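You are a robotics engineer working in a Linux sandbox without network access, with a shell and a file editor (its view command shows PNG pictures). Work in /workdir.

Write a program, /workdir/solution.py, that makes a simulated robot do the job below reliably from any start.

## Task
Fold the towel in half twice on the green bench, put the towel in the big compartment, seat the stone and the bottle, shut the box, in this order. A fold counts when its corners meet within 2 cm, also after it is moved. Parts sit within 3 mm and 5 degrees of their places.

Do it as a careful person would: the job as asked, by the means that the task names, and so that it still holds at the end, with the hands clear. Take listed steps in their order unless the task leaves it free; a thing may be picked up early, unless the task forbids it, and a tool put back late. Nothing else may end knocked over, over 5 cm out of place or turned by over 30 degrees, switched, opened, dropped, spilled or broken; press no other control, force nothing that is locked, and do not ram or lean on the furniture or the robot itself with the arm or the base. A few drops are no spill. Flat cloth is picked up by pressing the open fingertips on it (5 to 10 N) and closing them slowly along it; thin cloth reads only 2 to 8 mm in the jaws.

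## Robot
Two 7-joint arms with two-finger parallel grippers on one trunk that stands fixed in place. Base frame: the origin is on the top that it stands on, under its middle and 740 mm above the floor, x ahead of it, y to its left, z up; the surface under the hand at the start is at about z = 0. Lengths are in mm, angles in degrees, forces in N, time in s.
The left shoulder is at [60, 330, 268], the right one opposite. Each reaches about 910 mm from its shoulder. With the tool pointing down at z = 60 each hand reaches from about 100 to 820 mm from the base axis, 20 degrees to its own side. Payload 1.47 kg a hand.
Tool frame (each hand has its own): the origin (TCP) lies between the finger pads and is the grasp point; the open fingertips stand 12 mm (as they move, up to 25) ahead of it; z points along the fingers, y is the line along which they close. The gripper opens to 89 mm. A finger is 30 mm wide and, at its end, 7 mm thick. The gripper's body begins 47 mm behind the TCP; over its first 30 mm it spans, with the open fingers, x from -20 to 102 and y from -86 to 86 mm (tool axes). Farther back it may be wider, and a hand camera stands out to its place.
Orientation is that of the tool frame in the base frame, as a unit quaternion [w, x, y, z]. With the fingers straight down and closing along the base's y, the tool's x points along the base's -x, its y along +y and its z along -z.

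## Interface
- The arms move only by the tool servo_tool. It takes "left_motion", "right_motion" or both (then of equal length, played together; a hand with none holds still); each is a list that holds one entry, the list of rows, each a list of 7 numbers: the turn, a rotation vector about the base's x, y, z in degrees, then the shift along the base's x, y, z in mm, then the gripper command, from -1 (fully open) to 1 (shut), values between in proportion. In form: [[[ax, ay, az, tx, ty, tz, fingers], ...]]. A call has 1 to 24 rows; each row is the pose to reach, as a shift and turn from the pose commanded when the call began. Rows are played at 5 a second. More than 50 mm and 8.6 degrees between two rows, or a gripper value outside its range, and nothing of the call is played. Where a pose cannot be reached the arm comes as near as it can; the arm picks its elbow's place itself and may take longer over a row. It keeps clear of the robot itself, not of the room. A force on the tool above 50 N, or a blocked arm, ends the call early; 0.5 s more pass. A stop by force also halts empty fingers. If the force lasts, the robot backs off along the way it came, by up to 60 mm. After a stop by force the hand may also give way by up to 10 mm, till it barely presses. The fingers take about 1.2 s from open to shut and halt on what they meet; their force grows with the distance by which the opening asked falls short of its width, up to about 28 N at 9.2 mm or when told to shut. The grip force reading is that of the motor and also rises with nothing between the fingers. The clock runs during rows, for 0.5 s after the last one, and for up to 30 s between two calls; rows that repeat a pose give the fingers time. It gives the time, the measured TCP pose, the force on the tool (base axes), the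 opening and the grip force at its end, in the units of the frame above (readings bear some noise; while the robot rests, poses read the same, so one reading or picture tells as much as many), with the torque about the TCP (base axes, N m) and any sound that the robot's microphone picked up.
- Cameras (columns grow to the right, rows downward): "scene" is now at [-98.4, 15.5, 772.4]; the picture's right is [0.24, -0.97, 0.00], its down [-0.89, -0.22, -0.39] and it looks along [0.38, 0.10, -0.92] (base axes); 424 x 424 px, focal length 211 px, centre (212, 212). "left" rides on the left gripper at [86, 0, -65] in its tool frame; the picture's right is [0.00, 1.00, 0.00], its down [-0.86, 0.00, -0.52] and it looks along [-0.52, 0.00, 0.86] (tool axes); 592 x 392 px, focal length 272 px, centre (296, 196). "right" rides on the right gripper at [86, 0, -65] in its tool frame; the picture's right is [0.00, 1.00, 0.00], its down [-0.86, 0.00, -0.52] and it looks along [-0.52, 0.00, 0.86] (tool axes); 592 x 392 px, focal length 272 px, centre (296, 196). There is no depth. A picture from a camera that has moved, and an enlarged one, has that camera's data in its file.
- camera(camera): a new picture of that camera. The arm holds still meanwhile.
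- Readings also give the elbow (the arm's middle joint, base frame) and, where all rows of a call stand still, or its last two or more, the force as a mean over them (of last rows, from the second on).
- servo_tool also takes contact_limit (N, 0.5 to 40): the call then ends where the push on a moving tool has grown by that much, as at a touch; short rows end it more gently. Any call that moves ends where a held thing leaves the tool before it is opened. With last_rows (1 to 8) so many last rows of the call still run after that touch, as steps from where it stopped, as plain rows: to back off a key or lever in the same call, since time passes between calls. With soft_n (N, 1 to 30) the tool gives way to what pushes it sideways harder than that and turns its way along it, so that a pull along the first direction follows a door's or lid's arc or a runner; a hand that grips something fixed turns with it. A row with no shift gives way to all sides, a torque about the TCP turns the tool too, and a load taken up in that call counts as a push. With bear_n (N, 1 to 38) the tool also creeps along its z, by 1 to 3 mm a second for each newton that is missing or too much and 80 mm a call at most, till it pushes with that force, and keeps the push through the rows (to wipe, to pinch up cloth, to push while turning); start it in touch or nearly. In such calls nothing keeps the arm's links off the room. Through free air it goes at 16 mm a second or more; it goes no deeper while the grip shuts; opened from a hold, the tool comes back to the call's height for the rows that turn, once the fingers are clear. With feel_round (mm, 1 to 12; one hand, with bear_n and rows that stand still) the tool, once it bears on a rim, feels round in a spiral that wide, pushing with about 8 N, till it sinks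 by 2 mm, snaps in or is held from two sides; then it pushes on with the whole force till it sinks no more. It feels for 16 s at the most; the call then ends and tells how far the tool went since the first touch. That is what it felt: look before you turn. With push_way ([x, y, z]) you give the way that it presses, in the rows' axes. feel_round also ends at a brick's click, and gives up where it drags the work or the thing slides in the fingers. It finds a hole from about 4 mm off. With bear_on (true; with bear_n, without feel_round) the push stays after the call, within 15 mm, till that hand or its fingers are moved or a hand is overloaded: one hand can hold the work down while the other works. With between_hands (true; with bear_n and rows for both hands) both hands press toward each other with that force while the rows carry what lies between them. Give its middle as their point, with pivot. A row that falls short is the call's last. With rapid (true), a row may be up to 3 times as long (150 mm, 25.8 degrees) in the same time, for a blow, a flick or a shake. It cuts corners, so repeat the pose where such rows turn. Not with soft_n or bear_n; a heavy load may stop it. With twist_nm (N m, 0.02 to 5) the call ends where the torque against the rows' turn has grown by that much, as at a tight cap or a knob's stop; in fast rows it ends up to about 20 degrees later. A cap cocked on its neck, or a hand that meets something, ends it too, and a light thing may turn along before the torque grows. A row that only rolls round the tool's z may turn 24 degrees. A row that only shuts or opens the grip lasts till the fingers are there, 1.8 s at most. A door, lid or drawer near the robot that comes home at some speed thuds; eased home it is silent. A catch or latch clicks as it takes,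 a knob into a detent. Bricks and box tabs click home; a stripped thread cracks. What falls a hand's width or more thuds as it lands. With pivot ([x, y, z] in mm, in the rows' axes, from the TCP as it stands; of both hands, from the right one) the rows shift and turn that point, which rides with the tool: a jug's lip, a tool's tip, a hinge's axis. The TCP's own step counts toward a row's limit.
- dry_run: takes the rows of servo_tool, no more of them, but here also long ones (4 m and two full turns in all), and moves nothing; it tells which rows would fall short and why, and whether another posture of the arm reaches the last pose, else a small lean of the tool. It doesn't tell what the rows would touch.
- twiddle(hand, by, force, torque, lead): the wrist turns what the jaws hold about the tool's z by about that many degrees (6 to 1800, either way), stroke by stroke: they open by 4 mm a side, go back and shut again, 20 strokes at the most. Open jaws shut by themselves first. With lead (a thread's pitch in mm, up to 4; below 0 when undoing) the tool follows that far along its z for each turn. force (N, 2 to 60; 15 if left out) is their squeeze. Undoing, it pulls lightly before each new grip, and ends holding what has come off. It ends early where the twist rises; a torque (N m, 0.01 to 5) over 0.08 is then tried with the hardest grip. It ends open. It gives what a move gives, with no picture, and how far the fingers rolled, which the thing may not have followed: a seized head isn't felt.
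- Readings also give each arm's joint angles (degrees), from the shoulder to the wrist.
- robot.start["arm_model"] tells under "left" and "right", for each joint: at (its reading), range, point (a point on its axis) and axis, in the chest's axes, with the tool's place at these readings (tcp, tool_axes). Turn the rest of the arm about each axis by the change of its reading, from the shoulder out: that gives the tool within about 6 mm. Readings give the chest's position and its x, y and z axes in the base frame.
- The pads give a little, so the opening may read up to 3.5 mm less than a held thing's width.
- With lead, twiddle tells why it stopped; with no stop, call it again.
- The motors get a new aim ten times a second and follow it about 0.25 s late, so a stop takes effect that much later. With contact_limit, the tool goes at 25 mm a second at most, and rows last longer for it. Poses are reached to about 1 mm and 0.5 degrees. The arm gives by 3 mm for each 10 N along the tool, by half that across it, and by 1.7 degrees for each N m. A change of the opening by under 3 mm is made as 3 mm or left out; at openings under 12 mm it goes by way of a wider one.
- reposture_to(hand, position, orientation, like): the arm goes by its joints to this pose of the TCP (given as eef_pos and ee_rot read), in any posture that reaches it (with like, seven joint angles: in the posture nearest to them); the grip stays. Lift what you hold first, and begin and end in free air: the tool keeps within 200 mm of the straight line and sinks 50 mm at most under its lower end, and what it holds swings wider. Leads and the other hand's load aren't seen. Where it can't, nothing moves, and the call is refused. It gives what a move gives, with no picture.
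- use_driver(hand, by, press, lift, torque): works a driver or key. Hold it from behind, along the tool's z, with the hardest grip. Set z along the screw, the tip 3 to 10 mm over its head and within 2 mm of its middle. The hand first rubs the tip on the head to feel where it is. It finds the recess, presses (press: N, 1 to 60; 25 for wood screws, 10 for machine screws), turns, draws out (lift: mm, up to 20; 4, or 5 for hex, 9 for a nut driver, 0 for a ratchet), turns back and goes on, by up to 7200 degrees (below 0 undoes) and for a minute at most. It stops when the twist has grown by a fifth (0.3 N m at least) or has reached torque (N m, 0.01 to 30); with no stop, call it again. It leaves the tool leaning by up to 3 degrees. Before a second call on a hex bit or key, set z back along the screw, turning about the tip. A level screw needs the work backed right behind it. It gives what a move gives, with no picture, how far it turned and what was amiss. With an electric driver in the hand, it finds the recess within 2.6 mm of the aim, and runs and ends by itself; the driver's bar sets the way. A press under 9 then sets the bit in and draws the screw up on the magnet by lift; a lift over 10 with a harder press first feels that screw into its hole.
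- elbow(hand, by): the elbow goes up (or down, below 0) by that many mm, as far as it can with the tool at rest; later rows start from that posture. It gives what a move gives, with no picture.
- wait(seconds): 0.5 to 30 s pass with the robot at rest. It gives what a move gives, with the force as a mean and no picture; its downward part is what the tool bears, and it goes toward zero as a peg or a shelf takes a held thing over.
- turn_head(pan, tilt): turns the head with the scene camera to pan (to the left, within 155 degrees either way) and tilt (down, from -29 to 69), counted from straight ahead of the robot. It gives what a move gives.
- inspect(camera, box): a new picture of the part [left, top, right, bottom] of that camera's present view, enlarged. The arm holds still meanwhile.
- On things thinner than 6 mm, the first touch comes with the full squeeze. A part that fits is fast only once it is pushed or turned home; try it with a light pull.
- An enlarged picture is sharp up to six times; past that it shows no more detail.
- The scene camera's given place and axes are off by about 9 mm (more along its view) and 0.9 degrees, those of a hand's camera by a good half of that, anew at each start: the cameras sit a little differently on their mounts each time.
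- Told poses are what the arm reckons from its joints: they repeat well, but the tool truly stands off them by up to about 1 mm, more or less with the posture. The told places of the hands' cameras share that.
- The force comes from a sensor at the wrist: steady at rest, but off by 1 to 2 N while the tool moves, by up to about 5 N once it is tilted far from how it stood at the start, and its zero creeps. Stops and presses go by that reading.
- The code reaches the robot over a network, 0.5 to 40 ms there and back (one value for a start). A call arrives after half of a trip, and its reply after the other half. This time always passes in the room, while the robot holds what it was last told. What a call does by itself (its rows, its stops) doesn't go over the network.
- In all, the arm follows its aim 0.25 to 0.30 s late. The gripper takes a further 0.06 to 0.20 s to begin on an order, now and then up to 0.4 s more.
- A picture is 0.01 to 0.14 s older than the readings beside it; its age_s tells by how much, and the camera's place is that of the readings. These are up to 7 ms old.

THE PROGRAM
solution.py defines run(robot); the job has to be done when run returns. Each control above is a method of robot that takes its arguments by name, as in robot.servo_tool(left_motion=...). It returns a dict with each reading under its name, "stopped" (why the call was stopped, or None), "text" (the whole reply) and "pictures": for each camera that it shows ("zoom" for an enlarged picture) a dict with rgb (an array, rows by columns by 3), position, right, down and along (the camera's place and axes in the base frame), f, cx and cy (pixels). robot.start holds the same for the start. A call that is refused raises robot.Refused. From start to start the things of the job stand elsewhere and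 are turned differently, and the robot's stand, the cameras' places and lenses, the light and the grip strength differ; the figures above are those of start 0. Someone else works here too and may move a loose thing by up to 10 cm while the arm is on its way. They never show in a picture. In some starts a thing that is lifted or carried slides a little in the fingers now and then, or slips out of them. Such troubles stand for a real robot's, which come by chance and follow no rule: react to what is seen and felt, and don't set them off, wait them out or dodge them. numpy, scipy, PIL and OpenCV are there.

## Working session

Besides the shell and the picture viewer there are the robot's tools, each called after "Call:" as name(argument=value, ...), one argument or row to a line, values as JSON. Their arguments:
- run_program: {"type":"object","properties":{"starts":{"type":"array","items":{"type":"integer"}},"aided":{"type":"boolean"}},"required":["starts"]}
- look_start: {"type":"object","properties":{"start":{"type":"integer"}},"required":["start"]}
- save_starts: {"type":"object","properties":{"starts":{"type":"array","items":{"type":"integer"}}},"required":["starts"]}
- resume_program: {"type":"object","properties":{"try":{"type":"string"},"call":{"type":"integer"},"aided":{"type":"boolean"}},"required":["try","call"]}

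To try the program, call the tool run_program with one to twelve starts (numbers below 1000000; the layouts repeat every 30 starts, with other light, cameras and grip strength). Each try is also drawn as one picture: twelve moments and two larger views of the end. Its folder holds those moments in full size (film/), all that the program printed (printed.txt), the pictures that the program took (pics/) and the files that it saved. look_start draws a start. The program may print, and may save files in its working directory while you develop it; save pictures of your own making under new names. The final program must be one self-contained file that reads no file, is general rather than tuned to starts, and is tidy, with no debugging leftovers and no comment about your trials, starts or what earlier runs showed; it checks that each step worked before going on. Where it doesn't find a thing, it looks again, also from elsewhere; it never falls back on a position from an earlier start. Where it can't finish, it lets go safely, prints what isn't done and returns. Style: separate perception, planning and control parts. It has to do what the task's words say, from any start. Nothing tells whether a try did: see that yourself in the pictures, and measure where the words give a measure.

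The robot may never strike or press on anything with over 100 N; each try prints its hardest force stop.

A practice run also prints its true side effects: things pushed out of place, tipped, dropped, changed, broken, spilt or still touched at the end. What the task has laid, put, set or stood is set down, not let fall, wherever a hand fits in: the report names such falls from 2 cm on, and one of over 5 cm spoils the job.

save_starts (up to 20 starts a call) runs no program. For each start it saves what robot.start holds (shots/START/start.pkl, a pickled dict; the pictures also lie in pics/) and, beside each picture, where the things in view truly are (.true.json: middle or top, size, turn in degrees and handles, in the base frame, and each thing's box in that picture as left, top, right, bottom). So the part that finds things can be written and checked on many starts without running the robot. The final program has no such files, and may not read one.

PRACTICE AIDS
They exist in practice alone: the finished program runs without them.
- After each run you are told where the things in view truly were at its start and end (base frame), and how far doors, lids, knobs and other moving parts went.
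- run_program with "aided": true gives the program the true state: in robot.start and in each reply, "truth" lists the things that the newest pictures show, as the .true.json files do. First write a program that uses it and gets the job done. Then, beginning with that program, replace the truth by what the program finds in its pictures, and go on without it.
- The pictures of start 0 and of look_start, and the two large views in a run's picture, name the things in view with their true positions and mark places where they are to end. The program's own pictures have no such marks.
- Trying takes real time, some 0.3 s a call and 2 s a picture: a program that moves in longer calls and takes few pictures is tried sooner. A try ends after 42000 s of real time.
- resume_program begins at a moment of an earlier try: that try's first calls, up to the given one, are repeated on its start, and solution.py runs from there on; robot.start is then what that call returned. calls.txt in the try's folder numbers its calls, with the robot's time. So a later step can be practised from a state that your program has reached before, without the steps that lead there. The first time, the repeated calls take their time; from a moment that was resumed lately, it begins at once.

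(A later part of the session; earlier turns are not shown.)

Call:
run_program(
  starts=[300,301,303,306,307,312,315,316,318,343],
  aided=true,
)

```text
start 300: the program ran to its end; ended at 862 s after 528 calls; force stops 0; side effects: none; picture: runs/219_start300/film.png
truly, at the start (base frame, mm): towel middle [200.0, 112.0, 16.0], its own corners [[180.0, 106.0, 1.0], [164.0, 37.0, 12.0], [151.0, 84.0, 24.0], [236.0, 231.0, 1.0]], 26% lying open; green bench top [274.0, 112.0, 0.0], turned -90.0 degrees; big compartment top [255.0, -162.0, 6.0], turned -37.0 degrees; cleaning kit box middle [273.0, -138.0, 31.0], turned -37.0 degrees; oilstone middle [38.0, 120.0, 13.0], turned 157.0 degrees; dropper bottle middle [71.0, 542.0, 23.0], turned 163.0 degrees; kit box lid middle [284.0, 424.0, 20.0], turned -29.0 degrees
truly, at the end (base frame, mm): towel middle [259.0, -168.0, 10.0], its own corners [[238.0, -75.0, 12.0], [236.0, -67.0, 7.0], [237.0, -66.0, 8.0], [239.0, -71.0, 10.0]], 27% lying open; green bench top [274.0, 112.0, 0.0], turned -90.0 degrees; cleaning kit box middle [273.0, -138.0, 31.0], turned -37.0 degrees; oilstone middle [356.0, -90.0, 21.0], turned 142.0 degrees; kit box lid middle [272.0, -138.0, 76.0], turned -37.0 degrees; red plug middle [93.0, -855.0, 7.0], turned 0.0 degrees
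!stone is not in fingers|!stopped in row 2 (left han|halve|6|l46/-40|flip|9~4.29|shift|l46/0|stow|10~4.63|in10|!stopped in row 6 (left han|stone|bottle|lid|10|18|min

start 301: the program ran to its end; ended at 819 s after 475 calls; force stops 0; side effects: none; picture: runs/219_start301/film.png
truly, at the start (base frame, mm): towel middle [238.0, -217.0, 16.0], its own corners [[220.0, -220.0, 1.0], [170.0, -253.0, 15.0], [188.0, -258.0, 22.0], [314.0, -128.0, 1.0]], 28% lying open; green bench top [283.0, -219.0, 0.0], turned -91.0 degrees; cleaning kit box middle [173.0, -586.0, 31.0], turned -38.0 degrees; oilstone middle [55.0, -127.0, 13.0], turned 38.0 degrees; dropper bottle middle [93.0, -24.0, 23.0], turned -137.0 degrees; kit box lid middle [391.0, 21.0, 20.0], turned 170.0 degrees
truly, at the end (base frame, mm): towel middle [162.0, -608.0, 13.0], its own corners [[145.0, -702.0, 7.0], [157.0, -706.0, 13.0], [163.0, -708.0, 9.0], [158.0, -713.0, 7.0]], 26% lying open; green bench top [283.0, -219.0, 0.0], turned -91.0 degrees; cleaning kit box middle [174.0, -588.0, 31.0], turned -38.0 degrees; oilstone middle [257.0, -541.0, 21.0], turned -37.0 degrees; dropper bottle middle [190.0, -487.0, 31.0], turned 97.0 degrees; kit box lid middle [175.0, -587.0, 76.0], turned -38.0 degrees
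halve|7|l46/-40|flip|7~4.60|shift|!stone is not in fingers|r46/0|stow|18~4.11|in18|stone|bottle|lid|19|19|min

start 303: the program ran to its end; ended at 812 s after 511 calls; force stops 0; side effects: none; picture: runs/219_start303/film.png
truly, at the start (base frame, mm): towel middle [317.0, -187.0, 16.0], its own corners [[339.0, -185.0, 1.0], [356.0, -121.0, 7.0], [337.0, -122.0, 7.0], [261.0, -284.0, 1.0]], 29% lying open; green bench top [196.0, -212.0, 0.0], turned 95.0 degrees; big compartment top [252.0, 51.0, 6.0], turned -15.0 degrees; cleaning kit box middle [260.0, 81.0, 31.0], turned -15.0 degrees; oilstone middle [355.0, -324.0, 13.0], turned -89.0 degrees; dropper bottle middle [453.0, -502.0, 23.0], turned -139.0 degrees; kit box lid middle [170.0, -620.0, 20.0], turned -135.0 degrees
truly, at the end (base frame, mm): towel middle [247.0, 45.0, 10.0], its own corners [[322.0, 110.0, 7.0], [327.0, 105.0, 12.0], [332.0, 104.0, 10.0], [325.0, 112.0, 9.0]], 27% lying open; green bench top [196.0, -212.0, 0.0], turned 95.0 degrees; cleaning kit box middle [260.0, 81.0, 31.0], turned -15.0 degrees; kit box lid middle [260.0, 82.0, 76.0], turned 165.0 degrees; blue plug middle [372.0, 768.0, 7.0], turned -175.0 degrees
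shift|!stopped in row 4 (right ha|halve|8|shift|rL35/0|flip|14~3.89|shift|r35/0|stow|12~4.20|in12|!stopped in row 8 (right ha|!stopped in row 5 (right ha|stone|!stopped in row 5 (right ha|bottle|!stopped in row 6 (right ha|lid|12|18|min

start 306: the program ran to its end; ended at 1129 s after 665 calls; force stops 0; side effects: none; picture: runs/219_start306/film.png
truly, at the start (base frame, mm): towel middle [362.0, -228.0, 15.0], its own corners [[379.0, -208.0, 1.0], [401.0, -161.0, 12.0], [402.0, -211.0, 26.0], [313.0, -344.0, 1.0]], 28% lying open; green bench top [199.0, -209.0, 0.0], turned 96.0 degrees; big compartment top [193.0, 124.0, 6.0], turned -162.0 degrees; cleaning kit box middle [203.0, 95.0, 31.0], turned -162.0 degrees; oilstone middle [477.0, -340.0, 13.0], turned -31.0 degrees; dropper bottle middle [473.0, -469.0, 23.0], turned -20.0 degrees; kit box lid middle [307.0, -517.0, 20.0], turned 172.0 degrees
truly, at the end (base frame, mm): towel middle [427.0, -51.0, 19.0], its own corners [[405.0, -37.0, 4.0], [501.0, 32.0, 13.0], [419.0, -23.0, 1.0], [444.0, -116.0, 1.0]], 22% lying open; green bench top [199.0, -209.0, 0.0], turned 96.0 degrees; big compartment top [193.0, 124.0, 6.0], turned -162.0 degrees; cleaning kit box middle [203.0, 95.0, 31.0], turned -162.0 degrees; dropper bottle middle [21.0, -674.0, 23.0], turned -65.0 degrees; kit box lid middle [335.0, -645.0, 20.0], turned -84.0 degrees
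halve|11|shift|!outline of T is not that o|spread*4|halve|16|spread*5|!T is not in fingers*4|159|34|min

start 307: the program ran to its end; ended at 774 s after 446 calls; force stops 0; side effects: none; picture: runs/219_start307/film.png
truly, at the start (base frame, mm): towel middle [245.0, 151.0, 14.0], its own corners [[224.0, 144.0, 1.0], [199.0, 108.0, 24.0], [198.0, 90.0, 19.0], [312.0, 257.0, 1.0]], 29% lying open; green bench top [304.0, 104.0, 0.0], turned -94.0 degrees; big compartment top [284.0, -271.0, 6.0], turned -39.0 degrees; cleaning kit box middle [303.0, -247.0, 31.0], turned -39.0 degrees; oilstone middle [70.0, 151.0, 13.0], turned 37.0 degrees; kit box lid middle [407.0, 464.0, 20.0], turned -141.0 degrees
truly, at the end (base frame, mm): towel middle [277.0, -257.0, 10.0], its own corners [[373.0, -277.0, 12.0], [381.0, -265.0, 7.0], [378.0, -269.0, 8.0], [376.0, -271.0, 11.0]], 26% lying open; green bench top [304.0, 104.0, 0.0], turned -94.0 degrees; cleaning kit box middle [302.0, -246.0, 31.0], turned -40.0 degrees; kit box lid middle [303.0, -246.0, 76.0], turned -40.0 degrees; yellow plug middle [144.0, -849.0, 7.0], turned -4.0 degrees; red plug middle [64.0, -849.0, 7.0], turned -4.0 degrees
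halve|7|l46/-40|flip|16~3.70|shift|lL46/0|stow|15~4.31|in15|stone|!bottle is not in fingers|bottle|lid|15|19|min

start 312: the program ran to its end; ended at 876 s after 512 calls; force stops 0; side effects: none; picture: runs/219_start312/film.png
truly, at the start (base frame, mm): towel middle [312.0, -173.0, 17.0], its own corners [[333.0, -167.0, 1.0], [371.0, -119.0, 12.0], [370.0, -162.0, 26.0], [246.0, -274.0, 1.0]], 27% lying open; green bench top [161.0, -174.0, 0.0], turned 87.0 degrees; big compartment top [312.0, 158.0, 6.0], turned -18.0 degrees; cleaning kit box middle [322.0, 188.0, 31.0], turned -18.0 degrees; oilstone middle [182.0, -347.0, 13.0], turned 22.0 degrees; dropper bottle middle [434.0, -297.0, 23.0], turned -116.0 degrees; kit box lid middle [151.0, -562.0, 20.0], turned -164.0 degrees
truly, at the end (base frame, mm): towel middle [317.0, 166.0, 10.0], its own corners [[353.0, 72.0, 8.0], [352.0, 72.0, 7.0], [356.0, 74.0, 14.0], [358.0, 71.0, 9.0]], 26% lying open; green bench top [161.0, -174.0, 0.0], turned 87.0 degrees; cleaning kit box middle [324.0, 186.0, 31.0], turned -18.0 degrees; kit box lid middle [325.0, 186.0, 76.0], turned 162.0 degrees; red plug middle [397.0, 780.0, 7.0], turned 177.0 degrees; blue plug middle [477.0, 771.0, 7.0], turned 177.0 degrees
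shift|!fingers met something besi|halve|10|shift|r35/0|flip|6~4.41|shift|r46/0|stow|9~4.54|in9|stone|bottle|lid|8|19|min

start 315: the program ran to its end; ended at 850 s after 518 calls; force stops 0; side effects: none; picture: runs/219_start315/film.png
truly, at the start (base frame, mm): towel middle [230.0, -130.0, 16.0], its own corners [[249.0, -126.0, 1.0], [281.0, -99.0, 27.0], [282.0, -97.0, 27.0], [157.0, -223.0, 1.0]], 26% lying open; green bench top [156.0, -174.0, 0.0], turned 96.0 degrees; big compartment top [244.0, 143.0, 6.0], turned 128.0 degrees; cleaning kit box middle [220.0, 124.0, 31.0], turned 128.0 degrees; oilstone middle [446.0, -339.0, 13.0], turned -32.0 degrees; kit box lid middle [327.0, -545.0, 20.0], turned 85.0 degrees
truly, at the end (base frame, mm): towel middle [250.0, 141.0, 18.0], its own corners [[222.0, 57.0, 13.0], [217.0, 54.0, 7.0], [222.0, 51.0, 7.0], [225.0, 47.0, 10.0]], 22% lying open; green bench top [156.0, -174.0, 0.0], turned 96.0 degrees; big compartment top [245.0, 142.0, 6.0], turned 128.0 degrees; cleaning kit box middle [220.0, 123.0, 31.0], turned 128.0 degrees; oilstone middle [128.0, 99.0, 21.0], turned -52.0 degrees; dropper bottle middle [179.0, 28.0, 31.0], turned -67.0 degrees; kit box lid middle [220.0, 125.0, 76.0], turned 128.0 degrees
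shift|halve|8|r35/-20|flip|10~4.21|r35/0|stow|11~3.90|in11|stone|bottle|lid|11|18|min

start 316: the program ran to its end; ended at 907 s after 560 calls; force stops 0; side effects: none; picture: runs/219_start316/film.png
truly, at the start (base frame, mm): towel middle [292.0, -169.0, 16.0], its own corners [[313.0, -167.0, 1.0], [352.0, -137.0, 18.0], [347.0, -132.0, 24.0], [219.0, -271.0, 1.0]], 28% lying open; green bench top [201.0, -202.0, 0.0], turned 94.0 degrees; big compartment top [217.0, 79.0, 6.0], turned -149.0 degrees; cleaning kit box middle [233.0, 52.0, 31.0], turned -149.0 degrees; oilstone middle [459.0, -191.0, 13.0], turned -173.0 degrees; dropper bottle middle [413.0, -310.0, 23.0], turned 96.0 degrees; kit box lid middle [342.0, -531.0, 20.0], turned -152.0 degrees
truly, at the end (base frame, mm): towel middle [215.0, 71.0, 10.0], its own corners [[238.0, 172.0, 10.0], [234.0, 169.0, 14.0], [229.0, 172.0, 7.0], [231.0, 174.0, 9.0]], 27% lying open; green bench top [201.0, -202.0, 0.0], turned 94.0 degrees; cleaning kit box middle [232.0, 52.0, 31.0], turned -149.0 degrees; kit box lid middle [231.0, 53.0, 76.0], turned 31.0 degrees; blue plug middle [392.0, 775.0, 7.0], turned -176.0 degrees
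!stopped in row 20 (right h|!stopped in row 12 (right h|halve|10|shift|rL35/0|flip|7~4.10|shift|r35/0|stow|9~4.38|in9|stone|bottle|!lid is not seen in its pla|lid|9|20|min

start 318: the program ran to its end; ended at 1474 s after 860 calls; force stops 0; side effects: none; picture: runs/219_start318/film.png
truly, at the start (base frame, mm): towel middle [288.0, -200.0, 16.0], its own corners [[313.0, -198.0, 1.0], [343.0, -189.0, 24.0], [335.0, -154.0, 21.0], [227.0, -262.0, 1.0]], 25% lying open; green bench top [186.0, -147.0, 0.0], turned 95.0 degrees; big compartment top [186.0, 105.0, 6.0], turned -83.0 degrees; cleaning kit box middle [217.0, 109.0, 31.0], turned -83.0 degrees; oilstone middle [432.0, -174.0, 13.0], turned -177.0 degrees; dropper bottle middle [425.0, -412.0, 23.0], turned -4.0 degrees; kit box lid middle [289.0, -551.0, 20.0], turned -171.0 degrees
truly, at the end (base frame, mm): towel middle [199.0, 103.0, 13.0], its own corners [[117.0, 42.0, 7.0], [129.0, 46.0, 17.0], [130.0, 34.0, 10.0], [121.0, 42.0, 9.0]], 24% lying open; green bench top [186.0, -147.0, 0.0], turned 95.0 degrees; cleaning kit box middle [221.0, 108.0, 31.0], turned -85.0 degrees; oilstone middle [312.0, 78.0, 21.0], turned -86.0 degrees; dropper bottle middle [307.0, 166.0, 31.0], turned 166.0 degrees; kit box lid middle [221.0, 108.0, 76.0], turned 95.0 degrees; yellow plug middle [193.0, 819.0, 7.0], turned -175.0 degrees; red plug middle [272.0, 832.0, 7.0], turned -175.0 degrees
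!out of reach|spread*2|!stopped in row 3 (right ha|halve|10|shift|r35/0|flip|12~4.60|shift|r35/0|stow|16~4.28|in16|!stopped in row 13 (right h|stone|!bottle does not go into it|!stopped in row 8 (right ha|!stopped in row 8 (left han|!stopped in row 6 (right ha|bottle|lid|16|29|min

start 343: the program ran to its end; ended at 1247 s after 773 calls; force stops 1, the hardest at 62 N; side effects: none; picture: runs/219_start343/film.png
truly, at the start (base frame, mm): towel middle [204.0, -130.0, 17.0], its own corners [[186.0, -134.0, 1.0], [167.0, -165.0, 19.0], [150.0, -185.0, 16.0], [255.0, -27.0, 1.0]], 26% lying open; green bench top [280.0, -114.0, 0.0], turned -89.0 degrees; big compartment top [269.0, -403.0, 6.0], turned -25.0 degrees; cleaning kit box middle [282.0, -375.0, 31.0], turned -25.0 degrees; oilstone middle [319.0, 101.0, 13.0], turned -16.0 degrees; dropper bottle middle [62.0, 117.0, 23.0], turned 156.0 degrees; kit box lid middle [274.0, 273.0, 20.0], turned -79.0 degrees
truly, at the end (base frame, mm): towel middle [348.0, -130.0, 4.0], its own corners [[276.0, -203.0, 2.0], [281.0, -206.0, 3.0], [280.0, -199.0, 12.0], [277.0, -207.0, 1.0]], 26% lying open; green bench top [280.0, -114.0, 0.0], turned -89.0 degrees; big compartment top [269.0, -402.0, 6.0], turned -25.0 degrees; cleaning kit box middle [283.0, -374.0, 31.0], turned -25.0 degrees; oilstone middle [542.0, -340.0, 13.0], turned 75.0 degrees; dropper bottle middle [62.0, 117.0, 23.0], turned 156.0 degrees; kit box lid middle [492.0, -582.0, 20.0], turned 86.0 degrees
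halve|6|l46/-40|flip|12~4.19|shift*4|rL46/0|stow|!stopped in row 6 (right ha|!T is not in fingers|!fingers met something unde*3|spread|halve|12|l46/-40|flip|14~4.51|shift*2|14|32|min
```

```bash
cd /workdir; ls; wc -l src/*; tail -60 runs/219_start343/log.txt | cut -c1-220 | head -5; grep -n "stopped in row" runs/219_start343/log.txt | cut -c1-300
```

```text
dev
pics
runs
shots
solution.py
src
src_v1
src_v10
src_v11
src_v12
src_v13
src_v14
src_v15
src_v16
src_v2
src_v3
src_v4
src_v5
src_v6
src_v7
src_v8
src_v9
start0
   259 src/a_head.py
   107 src/b_view.py
   335 src/c_edges.py
   203 src/d_towel.py
   142 src/e_arm.py
   126 src/f_route.py
   203 src/g_parts.py
   773 src/g_strokes.py
   441 src/h_control.py
   287 src/i_parts.py
   123 src/i_unfurl.py
   386 src/j_folder.py
    38 src/k_job.py
  3423 total
[429 724s] TOWEL seen stow top 25 [[-2,-15,12],[-1,1,7],[-6,-7,9],[-1,-4,10]] 6 16
[429 724s] COURSE spread (Jaw(hand='right', side=-1, lean=24.0),) 53.58 [[292.0, -348.0, 225.0]] [ 462. -176.  150.]
[438 740s] TROUBLE the towel is not in the fingers
[461 771s] TOWEL seen stow top 31 [[-14,-37,12],[-6,-14,7],[-12,-21,9],[-7,-17,10]] 6 25
[461 771s] COURSE spread (Jaw(hand='right', side=-1, lean=0.0),) 19.79 [[345.0, -348.0, 225.0]] [ 418. -176.   90.]
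22:[210 362s] STOP servo_tool stopped in row 3 (left hand): the held thing left the tool
62:[409 698s] STOP servo_tool stopped in row 6 (right hand): the force on the tool passed its limit at 62 N (the readings are from after the stop) [ 55.2 -30.8  -0.1 140.1  -0.2  70.7   0.1] [ -20.8  -18.1   -4.6  163.   -24.9   33.3 -162.4]
63:[409 699s] TROUBLE stopped in row 6 (right hand): the force on the tool passed its limit at 62 N (the readings are from after the stop); the commanded pose is now the measured one
113:[730 1192s] STOP servo_tool stopped in row 3 (right hand): the held thing left the tool
```

```bash
cd /workdir; cat src/j_folder.py
```

```text
class Folder:
    """Handles the towel. `stroke` is the last one that laid it down, at the frame `station`; that is None once its folds are spoilt."""

    FOUR_LAYERS, TIP_REACHES, BARE_READING = (3.65, 8.0), np.array([(14.5, 14.5), (18.5, 9.0), (9.0, 18.5)]), 0.8
    ALL_LAYERS = {"flip": 1.7, "stow": 4.0}

    def __init__(self, place, packer):
        self.place, self.arms, self.eyes, self.packer = place, place.arms, place.eyes, packer
        self.planner = StrokePlanner(place.room, place.things["box"], place.edges)
        self.stance = self.state = self.stroke = self.station = self.middle = None
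        self.failed_bites, self.shifts_made, self.spreads_made = [], 0, 0

    @property
    def hands(self):
        return [jaw.hand for jaw in self.stance]

    @property
    def joints(self):
        return {hand: self.arms.joints(hand) for hand in self.hands}

    @property
    def holding(self):
        return [self.arms.holds_cloth(hand) for hand in self.hands]

    @property
    def loose(self):
        return {name: thing.prism for name, thing in self.place.things.items() if name in SEATS}

    def _check_grip(self):
        if not all(self.holding):
            raise Trouble("the towel is not in the fingers")

    def _see(self, hand):
        return Towel([self.eyes.look(hand)], self.place.bench)

    def _play(self, states, openings=None, **options):
        openings = [self.arms.opening[self.hands[0]]] * len(states) if openings is None else openings
        paths = {jaw.hand: [jaw.pose(state[index], max(opening, 3.0)) for state, opening in zip(states, openings)]
                 for index, jaw in enumerate(self.stance)}
        touched = self.arms.play(paths, dict.fromkeys(paths, openings), lenient=True, **options)
        self.state = states[-1].copy()
        return touched

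    def _glide(self, states, step, settle=0, **options):
        return self._play([*glide([self.state, *states], step), *[states[-1]] * settle], **options)

    def _at_height(self, height):
        return np.c_[self.state[:, :3], np.full(len(self.state), height), self.state[:, 4]]

    def _tip_height(self):
        return self.arms.pose(self.hands[0]).outward([0, 0, tip_length(0.0)])[2]

    def _choose(self, holds):
        """The best course for one of the holds, with the loose things taken out of its way."""
        place = self.place
        spots = self.failed_bites + [prism.centre for prism in self.loose.values() if place.towel.covers(prism)] * 3
        wary = [replace(hold, cost=hold.cost + 25 * sum(norm(bite[:2] - spot) < 35 for bite in hold.bites for spot in spots))
                for hold in holds]
        for course in self.planner.courses(wary, place.towel, self.loose, self.shifts_made):
            approaches = [plan_approach(part, place.room.without(*SEATS)) for part in (course, course.sequel)[:1 + course.ends_at_berth]]
            if all(approach is not None for approach in approaches):
                stuck = (name for name in reversed(SEATS) if not self.packer.clear(name, partial(course.leeway, place.towel)))
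                return self._choose(holds) if any(map(self.planner.shun, stuck)) else (course, approaches)
        raise Trouble("the hands do not get at the towel")

    def _box_has_moved(self):
        """Looks at the box, and plans anew if it is not where it was. Returns whether that is so."""
        place = self.place
        place.look_round(place.things["box"])
        shifted = norm(place.things["box"].prism.corners() - self.planner.box.corners()).max() > 6
        if shifted:
            self.planner = StrokePlanner(place.room, place.things["box"], place.edges)
        return shifted

    def _laid(self, stroke, station):
        self.stroke, self.station, self.middle, self.shifts_made = stroke, station, stroke.middle(station), 0
        self.spreads_made = self.spreads_made + 1 if stroke is SPREAD else 0

    def _feel(self, frame, floor):
        """Pats a spot with the shut fingertips. Returns how far over the height `floor` they come to rest."""
        over = PAT.state(frame[None], 0.0, floor + 24.0)
        height = max(self.state[0, 3], over[0, 3])
        self._glide([self._at_height(height), PAT.state(frame[None], 0.0, height), over], 20.0, settle=2)
        self._glide([self._at_height(floor + 4.0)], 6.0, contact_limit=4.0)
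        self._play([self._at_height(self._tip_height())] * 7, bear_n=PAT.force)
        felt = self._tip_height() - floor
        note("FEEL", floor, felt); _S["feel"] = felt
        self._glide([over], 20.0)
        return felt

    def _find_stack(self, stroke, guess, floor):
        """Looks at the four tips from over the cloth. Returns the frame of the twice folded towel."""
        self._glide([PAT.state(placed(guess, 12.0, 75.0 * stroke.side * (self.stance[0].side != stroke.side))[None], 0.0, 95.0)], 30.0)
        self._play([self.state], [0.0])
        towel = Towel([self.eyes.look(self.hands[0])], self.place.bench, floor + 3.0, "box" if floor else "bench")
        peek2("loosed", self); tw("loosed", guess)
        return placed(towel.square_corner(*stroke.tips(towel.aligned(guess))), 0.0, 0.0, -45 * stroke.side)

    def _tips_meet(self, stroke, stack, floor, reaches):
        """Feels whether all four layers come within one of these reaches of the corner of the twice folded towel."""
        spots = (placed(stack, ahead - 7.0, stroke.side * (aside - 15.0)) for ahead, aside in reaches)
        tw("tips", stack)
        meet = any(self.FOUR_LAYERS[0] < self._feel(spot, floor) < self.FOUR_LAYERS[1] for spot in spots)
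        self._glide([self._at_height(90.0)], 20.0)
        hfelt(stack)
        return meet

    def _aim_pinch(self, course):
        """Looks at the corner from just over it. Returns the frames for the pinch."""
        bite, way = course.carry[0][0, :3], course.stroke.side
        tip = placed(bite, -PINCH_ROOM, -way * PINCH_INSET, 45 * way)
        corner = self._see(self.hands[0]).corner_near(tip[:2], tip[2], 15.0, 0.1)
        if corner is None:
            raise Trouble("the towel is not where it was")
        frame = next(hold.bites[0] for hold in pinching_holds(corner.frame, corner.spread) if hold.stroke == course.stroke)
        tw(f"pinch {corner.point - tip[:2]} {corner.spread:.0f} {wrap(frame[2] - bite[2]):.0f}", frame)
        return np.r_[frame[:2], bite[2] + wrap(frame[2] - bite[2])][None]

    def _take_stance(self, jaw, state):
        self.stance, self.state = (jaw,), state
        self.arms.move({jaw.hand: jaw.pose(state[0], max(self.arms.opening[jaw.hand], 3.0))}, step=20.0, settle=1)

    def _arrive(self, course, approach):
        """Brings the open jaw over the start of a course."""
        place, (jaw,) = self.place, course.stance
        place.rest(other(jaw.hand))
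        place.rise(jaw.hand)
        self.arms.grip({jaw.hand: course.stroke.opening})
        place.go(jaw.hand, approach)
        self._take_stance(jaw, course.carry[0] + [0, 0, 0, 75.0, 0])

    def _take_hold(self, course):
        """Presses the fingertips on the cloth and, unless it is only to slide, rubs it up between them."""
        rub, (jaw,) = RUBS[course.stroke.kind], course.stance
        frames = self._aim_pinch(course) if course.stroke.kind == "pinch" else course.carry[0][:, :3]
        if not self.place.towel.is_seen_by(self.eyes.look(jaw.hand)):
            raise Trouble("the towel is not where it was")
        self._glide([rub.state(frames, rub.first, 44.0)], 20.0, settle=3)
        self._glide([rub.state(frames, rub.first)], 6.0, contact_limit=6.0)
        if (self.arms.pose(jaw.hand).point - jaw.pose(self.state[0], rub.first).point)[2] > 14:
            raise Trouble("the fingers met something under the towel")
        if not self.place.towel.is_seen_by(self.eyes.look(jaw.hand)):
            raise Trouble("the towel is not where it was")
        if course.stroke is not SHIFT:
            self._play([rub.state(frames, opening) for opening in rub.openings], rub.openings, bear_n=rub.force)
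            self._play([self.state] * 3)
            self._check_grip()
            if self.arms.width(jaw.hand) > 20:
                raise Trouble("the fingers hold more than cloth")

    def _slide(self, course):
        """Slides the towel over the bench."""
        start, pressing = course.carry[0][0, :3], {"bear_n": RUBS["shift"].force, "push_way": [0.0, 0.0, -1.0]}
        self._play([self._at_height(2.0)] * 3, **pressing)
        self._glide(course.lay, 12.0, settle=2, **pressing)
        hslide(self, 7.5)
        self._glide([self._at_height(80.0)], 20.0)
        self.middle = moved(np.r_[self.place.towel.prism.centre, 0.0], start, course.station)[:2]
        self.station = None if self.station is None else moved(self.station, start, course.station)
        self.shifts_made += 1

    def _scoop(self, course):
        """Reaches under the hem that stands out over the bench's edge, raises it and shuts the jaw on it."""
        shut, openings = course.carry[0], np.r_[np.linspace(FULL_OPENING, 0.0, 9), 0.0, 0.0]
        peek2("pushed", self); tw("pushed", placed(shut[0], -SCOOP_DEPTH, -course.stroke.offsets[0]))
        self._glide([scooping_state(shut, FULL_OPENING, 40.0, -15.0)], 20.0, settle=3)
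        if not self._glide([scooping_state(shut, FULL_OPENING, *key) for key in SCOOP_WAYS[course.stroke.kind]], 10.0, contact_limit=7.0):
            peek2("raised", self)
            self._play([scooping_state(shut, opening) for opening in openings], openings)
            self._play([self.state] * 2)
            peek2("bitten", self); tw(f"bitten {self.arms.width(self.hands[0])}", placed(shut[0], -SCOOP_DEPTH, -course.stroke.offsets[0]))
            if self.arms.width(self.hands[0]) > self.ALL_LAYERS[course.stroke.kind]:
                return
            self._play([scooping_state(shut, opening) for opening in openings[::-1]], openings[::-1])
        self._glide([scooping_state(shut, FULL_OPENING, 40.0, down) for down in (20, -40)], 10.0)
        raise Trouble("the hem of the towel was not scooped up whole")

    def _release(self, stroke):
        """Opens the jaws, rising so that a tilted one does not dig in, draws them off the hem and lifts them."""
        (opening, back, away), parts = stroke.release, np.r_[np.linspace(0, 1, 4 if stroke is HALVE else 9)[1:], 1.0]
        step = np.c_[placed(self.state, -back) - self.state[:, :3], np.abs(np.sin(np.radians(self.state[:, 4:]))) * (opening / 2, 0.0)]
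        self._play([self.state + part * step for part in parts], opening * parts)
        over_the_wall = 0.55 * max(self.state[0, 4], 0.0) * (stroke.kind == "stow")
        self._glide([np.c_[placed(self.state, back - away), self.state[:, 3:] + (2.0 + over_the_wall, 0.0)]], 6.0)
        self._glide([self._at_height(85.0)], 15.0)

    def _lift(self, course):
        self.station = None
        self._glide(course.carry[1:], 22.0 if course.stroke.scooped else 32.0, settle=2)
        self._check_grip()

    def _spread(self, course):
        """Draws the hanging towel out over the bench."""
        self._glide(course.lay, 20.0, settle=1)
        self._check_grip()
        self._release(SPREAD)
        self._laid(SPREAD, course.station)

    def _aim_halving(self, station):
        """The station that suits the corners on the bench, or None unless the hands' cameras show both lying flat."""
        sights = [self._see(hand) for hand in self.hands]
        corners = [next(filter(None, (towel.corner_near(tips[:2], tips[2], 80.0, 0.4) for towel in towels)), None)
                   for tips, towels in zip(HALVE.tips(station), (sights, sights[::-1]))]
        note("resting", [c and (Rect(station[:2], station[2], (0, 0)).inward(c.point), round(c.spread), round(c.merit, 2)) for c in corners]); tw("resting", station)
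        if None in corners or abs(norm(corners[0].point - corners[1].point) - TOWEL_SIDE) > 12:
            return None
        left, right = (corner.point for corner in corners)
        return np.r_[(left + right) / 2, station[2] + wrap(heading(left_of(right - left)) - station[2])]

    def _stretch(self):
        """Moves the hands apart till the hem between them is taut. Returns how far apart they are then."""
        apart, tensions = at_height(unit(self.state[:, :2] - self.state[::-1, :2]), 0.0), []
        for _ in range(16):
            self._play([self.state + np.c_[1.25 * apart, np.zeros((2, 2))]] * 3)
            tensions.append(-np.mean([self.arms.force(hand) @ way for hand, way in zip(self.hands, apart)]))
            if tensions[-1] - min(tensions[-4:]) > 1.0:
                break
        note("SPAN", norm(self.state[0, :2] - self.state[1, :2]), np.round(tensions, 1))
        return norm(self.state[0, :2] - self.state[1, :2]) - 2.0

    def _spread_from_air(self, hand, top):
        """Draws out on the bench a towel that hangs from a hand near `top`."""
        course = self.planner.spreading(hand, top, self.loose)
        if course is None:
            raise Trouble("there is no room to lay the towel down")
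        self.place.steer(hand, course.stance[0].pose(course.carry[0][0]))
        self.stance, self.state = course.stance, course.carry[0]
        self._lift(course)
        self._spread(course)

    def _unfurl(self, pinch):
        """Gets two corners of the pinched towel into the hands and halves it, or else lays it down again."""
        unfurler = Unfurler(self.place, pinch.meeting)
        try:
            depth = unfurler.unfurl()
        except Trouble:
            return self._spread_from_air(unfurler.give_up(), pinch.meeting.top)
        return self._halve(pinch.sequel, pinch.meeting.runner, depth)

    def _halve(self, course, runner, depth):
        """Lays the lower half on the bench and the held corners on its corners."""
        stash(self, course, depth)
        self.stance, self.state = course.stance, course.carry[0]
        self.arms.move({jaw.hand: jaw.pose(state) for jaw, state in zip(self.stance, self.state)}, step=20.0, settle=2, lenient=True)
        inset = TOWEL_SIDE - HOLDER_GRIP[1] - self._stretch()
        grips = [(depth, inset) if hand == runner else HOLDER_GRIP for hand in self.hands]
        states = halving_states(course, course.station, grips)
        self._glide([spanned(state, norm(states[0][0, :2] - states[0][1, :2])) for state in course.carry[1:-1]] + states[:1], 28.0, settle=5)
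        peek2("hang", self)
        for tries_left in (2, 1, 0):
            self._glide(states[1:SIGHTING + 1], 22.0, settle=1)
            self._check_grip()
            peek2("lay", self)
            sighted = self._aim_halving(course.station)
            if sighted is not None or not tries_left:
                break
            self._glide([states[2], states[1] + [0, 0, 0, 40, 0]], 28.0, settle=5)
        for key, step in ((5, 18.0), (6, 16.0), (7, 10.0)):
            station = course.station if sighted is None else sighted
            self._glide([halving_states(course, station, grips)[key]], step, settle=1)
            self._check_grip()
            better = self._aim_halving(station) if key == 5 else None
            sighted = sighted if better is None else better
        peek2("down", self); tw("down", station)
        self._release(HALVE)
        peek2("off", self); tw("halved", station)
        self._laid(HALVE, station)
        self.station = sighted

    def _flip(self, course):
        """Lays the held end on the other one and checks both folds."""
        stroke, (jaw,), stowing = course.stroke, course.stance, STOWS[-course.stroke.side]
        station = placed(np.r_[self._see(jaw.hand).square_corner(*stroke.tips(course.station))[:2], course.station[2]], -stroke.length)
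        guess = placed(station, stroke.length, 0.0, 180.0)
        peek2("carried", self); tw(f"carried {station - course.station}", guess)
        self._glide([state + np.r_[station - course.station, 0, 0] for state in course.lay], 14.0, settle=1)
        self._check_grip()
        peek2("landed", self); tw("landed", guess)
        self._release(stroke)
        self._laid(stroke, station)
        self._take_stance(Jaw(jaw.hand, -jaw.side), PAT.state(placed(guess, 12.0)[None], 0.0, 95.0))
        stack = self._find_stack(stowing, guess, 0.0)
        bare = max((placed(stack, ahead, aside * stowing.side) for ahead, aside in ((-16, 0), (-16, 30), (10, -26), (35, -26))),
                   key=lambda frame: min(self.planner.room.clearance(frame[:2]), 30.0))
        if not self._tips_meet(stowing, stack, self._feel(bare, 0.0), self.TIP_REACHES):
            self.station = None

    def _check_stowed(self, jaw, hold):
        """Feels the corners of the towel in the box."""
        place, box, stroke, (station,) = self.place, self.planner.box, hold.stroke, hold.bites
        over = PAT.state(placed(station, 12.0)[None], 0.0, 95.0)
        if jaw != replace(self.stance[0], lean=0.0) or stroke != self.stroke:
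            place.rest(other(jaw.hand))
            place.rise(jaw.hand)
            self.arms.grip({jaw.hand: stroke.release[0]})
            place.travel(jaw.hand, jaw.pose(over[0]).shifted(20 * UP))
        self._take_stance(jaw, over)
        stack, ledge = self._find_stack(stroke, station, BOX_FLOOR), placed(station, 12.0, -29.5 * stroke.side)
        bare = self._feel(ledge, box.height if box.distance(ledge) > -BOX_WALL else INSERT_TOP)
        floor = BOX_FLOOR + (bare if abs(bare - self.BARE_READING) < 0.8 else self.BARE_READING)
        if norm(stack - station) > 45 or not self._tips_meet(stroke, stack, floor, self.TIP_REACHES.clip(max=16.5)):
            self.station = None

    def _stow(self, course):
        """Lays the folded towel in the box and checks its corners."""
        stroke, station, (jaw,) = course.stroke, course.station, course.stance
        peek2("carried", self); tw("carried", self.state[0])
        self._glide(course.lay, 16.0, settle=1)
        peek2("landed", self); tw("landed", station)
        self._release(stroke)
        self._laid(stroke, station)
        if feeler := self.planner.feeler(jaw, stroke, station):
            self._check_stowed(*feeler)

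    def let_go(self):
        """Opens the fingers close over whatever is under them and takes the hands up."""
        arms = self.arms
        if not self.stance:
            return
        hands, self.stance = [hand for hand in HANDS if hand in self.hands or arms.holds_cloth(hand)], None
        for hand in hands:
            if arms.holds_cloth(hand) and arms.aim[hand].point[2] > 60:
                with contextlib.suppress(Trouble):
                    arms.move({hand: arms.aim[hand].at(50.0)}, step=10.0, lenient=True, contact_limit=6.0)
        if min(arms.opening[hand] for hand in hands) < 30:
            arms.grip(dict.fromkeys(hands, 56.0), rows=4)
        middle = np.mean([arms.aim[hand].point for hand in hands], axis=0)
        with contextlib.suppress(Trouble):
            arms.move({hand: arms.aim[hand].shifted(max(100 - middle[2], 1.0) * UP) for hand in hands}, step=20.0, lenient=True)
            arms.move({hand: arms.aim[hand].shifted(25 * UP + 20 * unit(arms.aim[hand].point - middle)) for hand in hands}, lenient=True)

    @property
    def stowed(self):
        return self.station is not None and self.stroke.kind == "stow"

    def check_inside(self):
        """Looks whether all of the towel lies in the compartment."""
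        place = self.place
        compartment = compartment_of(place.measure("box"))
        towel = Towel([place.look_at(at_height(compartment.centre, 20.0))], place.bench, BOX_FLOOR + 5.0)
        note("INSIDE", compartment.distance(towel.outline).max(), towel.area)
        if compartment.distance(towel.outline).max() > 10:
            self.station = None

    def find_holds(self):
        """Looks at the towel. Returns the holds that take it further: to the next fold if the last one is good."""
        place, kind = self.place, self.stroke and self.stroke.kind
        near, self.middle = self.middle, None
        towel = place.find_towel(near)
        if towel.overlaps(place.things["box"].prism):
            self._box_has_moved()
            return plucking_holds(towel)
        if kind not in ("halve", "flip"):
            return unfolding_holds(towel, self.spreads_made)
        with contextlib.suppress(Trouble):
            if self.station is not None:
                return folded_holds(towel, self.stroke, self.station)
        return plucking_holds(towel)

    def make(self, holds):
        """Makes the stroke of the best of these holds, or slides the towel to where it can be made."""
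        course, approaches = self._choose(holds)
        note("COURSE", course.stroke.kind, course.stance, course.cost, course.carry[0][:, :3].round().tolist(), course.station)
        if course.ends_at_berth:
            if course.sequel.stroke.kind == "stow" and self._box_has_moved():
                raise Trouble("the box is not where it was")
            brink = course.sequel.brink
            course = course.fitted_to(edge_near(self.place.look_at(at_height(brink, 0.0), 300.0), brink))
            hedge(course.sequel, brink)
        self.failed_bites += list(course.carry[0][:, :2])
        try:
            self._arrive(course, approaches[0])
            self._take_hold(course)
            if course.stroke is SHIFT:
                self._slide(course)
                if course := course.sequel:
                    self._arrive(course, approaches[1])
                    self._scoop(course)
            if course:
                self._lift(course)
                {"pinch": self._unfurl, "flip": self._flip, "stow": self._stow, "spread": self._spread}[course.stroke.kind](course)
            self.failed_bites = []
        finally:
            self.let_go()
```

```bash
cd /workdir; sed -n 50,70p runs/219_start343/log.txt | cut -c1-260; sed -n 398,414p runs/219_start343/calls.txt | cut -c1-260; ls runs/219_start343 | head -50
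```

```text
[358 596s] TOWEL seen flip top 18 [[-7,-5,6],[4,-8,1],[-1,-4,3],[2,-7,4]] 4 12
[358 596s] COURSE shift (Jaw(hand='left', side=1, lean=24.0),) 38.85 [[145.0, -124.0, 91.0]] [ -10.5 -134.6   91. ]
[366 616s] SCOOP stow -1 Jaw(hand='right', side=1, lean=24.0) [[ -73.8 -104.6    1.     8.    46. ]] [[ 292.6 -438.  -205.1   16.     0. ]] [-1.8 -0.   0. ] 3.58
[375 630s] SLIDE 7.5 [  -2.2 -135.7   27.5] [ 2.7 -0.5  8.4] 58.9
[385 647s] TOWEL pushed top 18 [[5,-13,-9],[14,-3,-19],[7,-7,-15],[7,-4,-12]] 9 17
[389 658s] TOWEL bitten 4.4 top 30 [[9,-13,30],[8,-3,15],[8,-6,25],[9,-3,27]] 9 18
[392 668s] TOWEL carried top 218 [[-13,29,218],[-15,44,203],[-17,39,211],[-15,41,214]] 10 22
[393 673s] TOWEL landed top 43 [[31,-17,42],[7,-6,31],[21,-9,40],[22,-6,41]] 14 29
[399 681s] TEXT right hand out of reach, row 1 [ 55.2 -30.8  -0.1 140.1  -0.1  70.7   0.1] [  4.  -23.1 -11.3 157.8 -32.4  57.8 130.1]
[404 692s] TOWEL loosed top 30 [[16,-6,12],[0,-5,7],[8,-9,9],[4,-5,10]] 5 16
[407 697s] FEEL 20.0 42.18
[408 698s] TOWEL tips top 25 [[10,-10,12],[-6,-11,7],[1,-15,9],[-2,-11,10]] 5 17
[409 698s] STOP servo_tool stopped in row 6 (right hand): the force on the tool passed its limit at 62 N (the readings are from after the stop) [ 55.2 -30.8  -0.1 140.1  -0.2  70.7   0.1] [ -20.8  -18.1   -4.6  163.   -24.9   33.3 -162.4]
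[409 699s] TROUBLE stopped in row 6 (right hand): the force on the tool passed its limit at 62 N (the readings are from after the stop); the commanded pose is now the measured one
[429 724s] TOWEL seen stow top 25 [[-2,-15,12],[-1,1,7],[-6,-7,9],[-1,-4,10]] 6 16
[429 724s] COURSE spread (Jaw(hand='right', side=-1, lean=24.0),) 53.58 [[292.0, -348.0, 225.0]] [ 462. -176.  150.]
[438 740s] TROUBLE the towel is not in the fingers
[461 771s] TOWEL seen stow top 31 [[-14,-37,12],[-6,-14,7],[-12,-21,9],[-7,-17,10]] 6 25
[461 771s] COURSE spread (Jaw(hand='right', side=-1, lean=0.0),) 19.79 [[345.0, -348.0, 225.0]] [ 418. -176.   90.]
[467 780s] TROUBLE the fingers met something under the towel
[489 806s] TOWEL seen stow top 30 [[-14,-36,12],[-6,-14,7],[-12,-19,9],[-7,-16,10]] 6 24
398 680.8 s servo_tool
399 682.3 s elbow
400 689.0 s reposture_to
401 689.9 s servo_tool
402 690.6 s servo_tool
403 691.8 s servo_tool
404 691.8 s camera
405 694.0 s servo_tool
406 695.1 s servo_tool
407 697.0 s servo_tool
408 697.7 s servo_tool
409 699.3 s servo_tool
410 702.5 s servo_tool
411 703.2 s servo_tool
412 703.9 s servo_tool
413 706.1 s reposture_to
414 707.4 s servo_tool
calls.txt
film
film.png
log.txt
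pics
printed.txt
s056.pkl
s164.pkl
s198.pkl
s254.pkl
s281.pkl
s307.pkl
s332.pkl
s358.pkl
s429.pkl
s461.pkl
s489.pkl
s520.pkl
s548.pkl
s578.pkl
s624.pkl
s661.pkl
s716.pkl
s747.pkl
s773.pkl
solution.py
v002.pkl
v006.pkl
v008.pkl
v010.pkl
v012.pkl
v014.pkl
v016.pkl
v018.pkl
v021.pkl
v023.pkl
v024.pkl
v025.pkl
v026.pkl
v028.pkl
v031.pkl
v034.pkl
v037.pkl
v038.pkl
v039.pkl
v040.pkl
v043.pkl
v047.pkl
v050.pkl
v052.pkl
```

```bash
cd /workdir; grep -n "def feeler" -B2 -A40 src/g_strokes.py; grep -n "^PAT\|^STOWS\|^FLIPS\|^class Rub" -A3 src/g_strokes.py
```

```text
531-        return self._passing((replace(jaw, lean=0.0),), keys) / 2
532-
533:    def feeler(self, jaw, stroke, station):
534-        """The jaw that feels the tips of a stowed towel and the hold along which it does, if it can be those of the stow; or None."""
535-        jaws = [Jaw(hand, side) for hand in (jaw.hand, other(jaw.hand)) for side in (jaw.side, -jaw.side)]
536-        holds = sorted(stowing_holds(*stroke.tips(station)), key=lambda hold: hold.stroke != stroke)
537-        return next(((jaw, hold) for hold in holds for jaw in jaws if np.isfinite(self.feeling(jaw, hold.bites[0][None], hold.stroke.side))), None)
538-
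539-    def _meeting(self, pinch, jaw):
540-        """Where the hands meet after a pinch: with room for the arms, and over a clear part of the bench."""
541-        if (pinch, jaw) not in self.meetings:
542-            meetings = [Meeting.after(pinch, jaw, (x, y, 480.0), swing)
543-                        for x, y, swing in itertools.product((350, 385, 420), range(-120, 121, 60), (0.0, 14.0, -14.0))]
544-            self.meetings[pinch, jaw] = min(meetings, key=lambda meeting: tightness(meeting.margin(self.room) / 1.5)
545-                                            - min(self.room.clearance(meeting.top[:2]), 120) / 60)
546-        return self.meetings[pinch, jaw]
547-
548-    @staticmethod
549-    def _sheets(stroke, frames):
550-        return np.stack([placed(frames, *point)[..., :2] for point in stroke.sheet.lattice(50)], -2)
551-
552-    def _free_frames(self, stroke):
553-        """The stations at which the cloth has room, how much, and the cost of the strokes that would follow."""
554-        if stroke.kind == "stow":
555-            middles = np.array([(*self.compartment.centre, self.compartment.yaw + turned) for turned in range(0, 360, 90)])
556-            return placed(middles, -64.0, -68.0 * stroke.side), np.full(4, 99.0), np.zeros(4)
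557-        frames = np.array(list(itertools.product(range(0, 680, 22), range(-506, 507, 22), range(0, 360, 15))), float)
558-        middles = placed(frames, stroke.sheet.centre[0])[:, :2]
559-        frames = frames[np.max([norm(middles - SHOULDER[hand][:2]) for hand in HANDS], axis=0) < 760]
560-        inland = np.minimum(self.clearance, -self.room.bench.distance(self.grid.points) - 28)
561-        margins = self.grid.read(inland, self._sheets(stroke, frames), -99.0).min(1)
562-        free = np.flatnonzero(margins > 0)
563-        free = free[np.linspace(0, len(free) - 1, min(len(free), 2500)).astype(int)]
564-        onward = np.array([self._costs(hold) for hold in stroke.next_holds(frames[free])])
565-        onward = np.minimum(onward - onward.min(initial=999.0), 2 * self.SHIFTING)
566-        return frames[free], margins[free], onward.min(0)
567-
568-    def _workable(self, stroke, stance):
569-        """The stations at which a stance can make a stroke, their costs and the hands' difference in winding."""
570-        if stroke not in self.frames:
571-            self.frames[stroke] = self._free_frames(stroke)
572-        if (stroke, stance) not in self.stations:
573-            (frames, margins, onward), first = self.frames[stroke], None
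52:class Rub:
53-    """How the fingertips go from a `first` to a `last` opening while they press on the cloth.
54-
55-    The jaw goes ahead by the part `drift` of that change, and its rear finger stands lower by `heel`.
--
73:PAT = Rub(0.0, 0.0, 0.0, -3.2, 3.0)
74-
75-
76-@dataclass(frozen=True)
--
188:FLIPS = {side: Stroke("flip", (side * 52.0,), HALF_SIDE) for side in (1, -1)}
189:STOWS = {side: Stroke("stow", (side * 44.0,), HALF_SIDE, HALF_SIDE) for side in (1, -1)}
190-
191-
192-@dataclass
```

```bash
cd /workdir; sed -n 505,532p src/g_strokes.py; ls runs/219_start343/v40*; N=2 H=392 python3 dev/vs.py 219_start343 404 2>&1 | tail -3
```

```text
    def _berths(self, stroke):
        """The berths for a scooped stroke, the (stance, tilts) pairs that may make it, and for each pair its cost at each berth."""
        if stroke not in self.berths:
            berths, pairs = placed(self.edges, -OVERHANG, -stroke.sheet.centre[1]), list(itertools.product(stroke.stances, stroke.tilts))
            costs = np.array([self._scooping(stroke, berths, *pair) for pair in pairs])
            costs += tightness(5 * self._lane(self.edges, np.arange(40.0, stroke.length, 30.0)).min(0))
            if stroke.kind == "flip":
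                costs += np.min([self._costs(hold) for hold in stroke.next_holds(berths)], axis=0).clip(max=200.0) / 4
            self.berths[stroke] = berths, pairs, costs - costs.min(initial=999.0)
        return self.berths[stroke]

    def _scooping(self, stroke, berths, stance, tilts):
        """What it costs a stance to scoop the towel up at these berths and to lay it down."""
        keys = [(12.0, 60.0, tilts[0], FULL_OPENING), (52.0, 2.0, SCOOP_TILT, FULL_OPENING), (SCOOP_DEPTH, 95.0, tilts[0], 3.0)]
        keys += [(*key, 3.0) for key in stroke.scoop_keys(*tilts)[::4 if stroke.kind == "flip" else 3]]
        if stroke.kind == "flip":
            keys.append((stroke.length, 60.0, tilts[1], 30.0))
            laying = self.feeling(stance[0].reversed, placed(berths, stroke.length, 0.0, 180.0), -stroke.side)
        else:
            laying = self._workable(stroke, stance)[1].min(initial=np.inf)
        return self._passing(stance, [(*stroke.frames(berths, along), *rest) for along, *rest in keys]) + laying + stroke.tilts.index(tilts)

    def feeling(self, jaw, frames, side):
        """What it costs a jaw to feel the tips of a twice folded towel that lies to that side of these frames."""
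        keys = [(placed(frames, along, aside * side), height, -12.0, 3.0) for along, aside, height in ((12, 4, 12), (12, -25, 85))]
        return self._passing((replace(jaw, lean=0.0),), keys) / 2

runs/219_start343/v404.pkl
```

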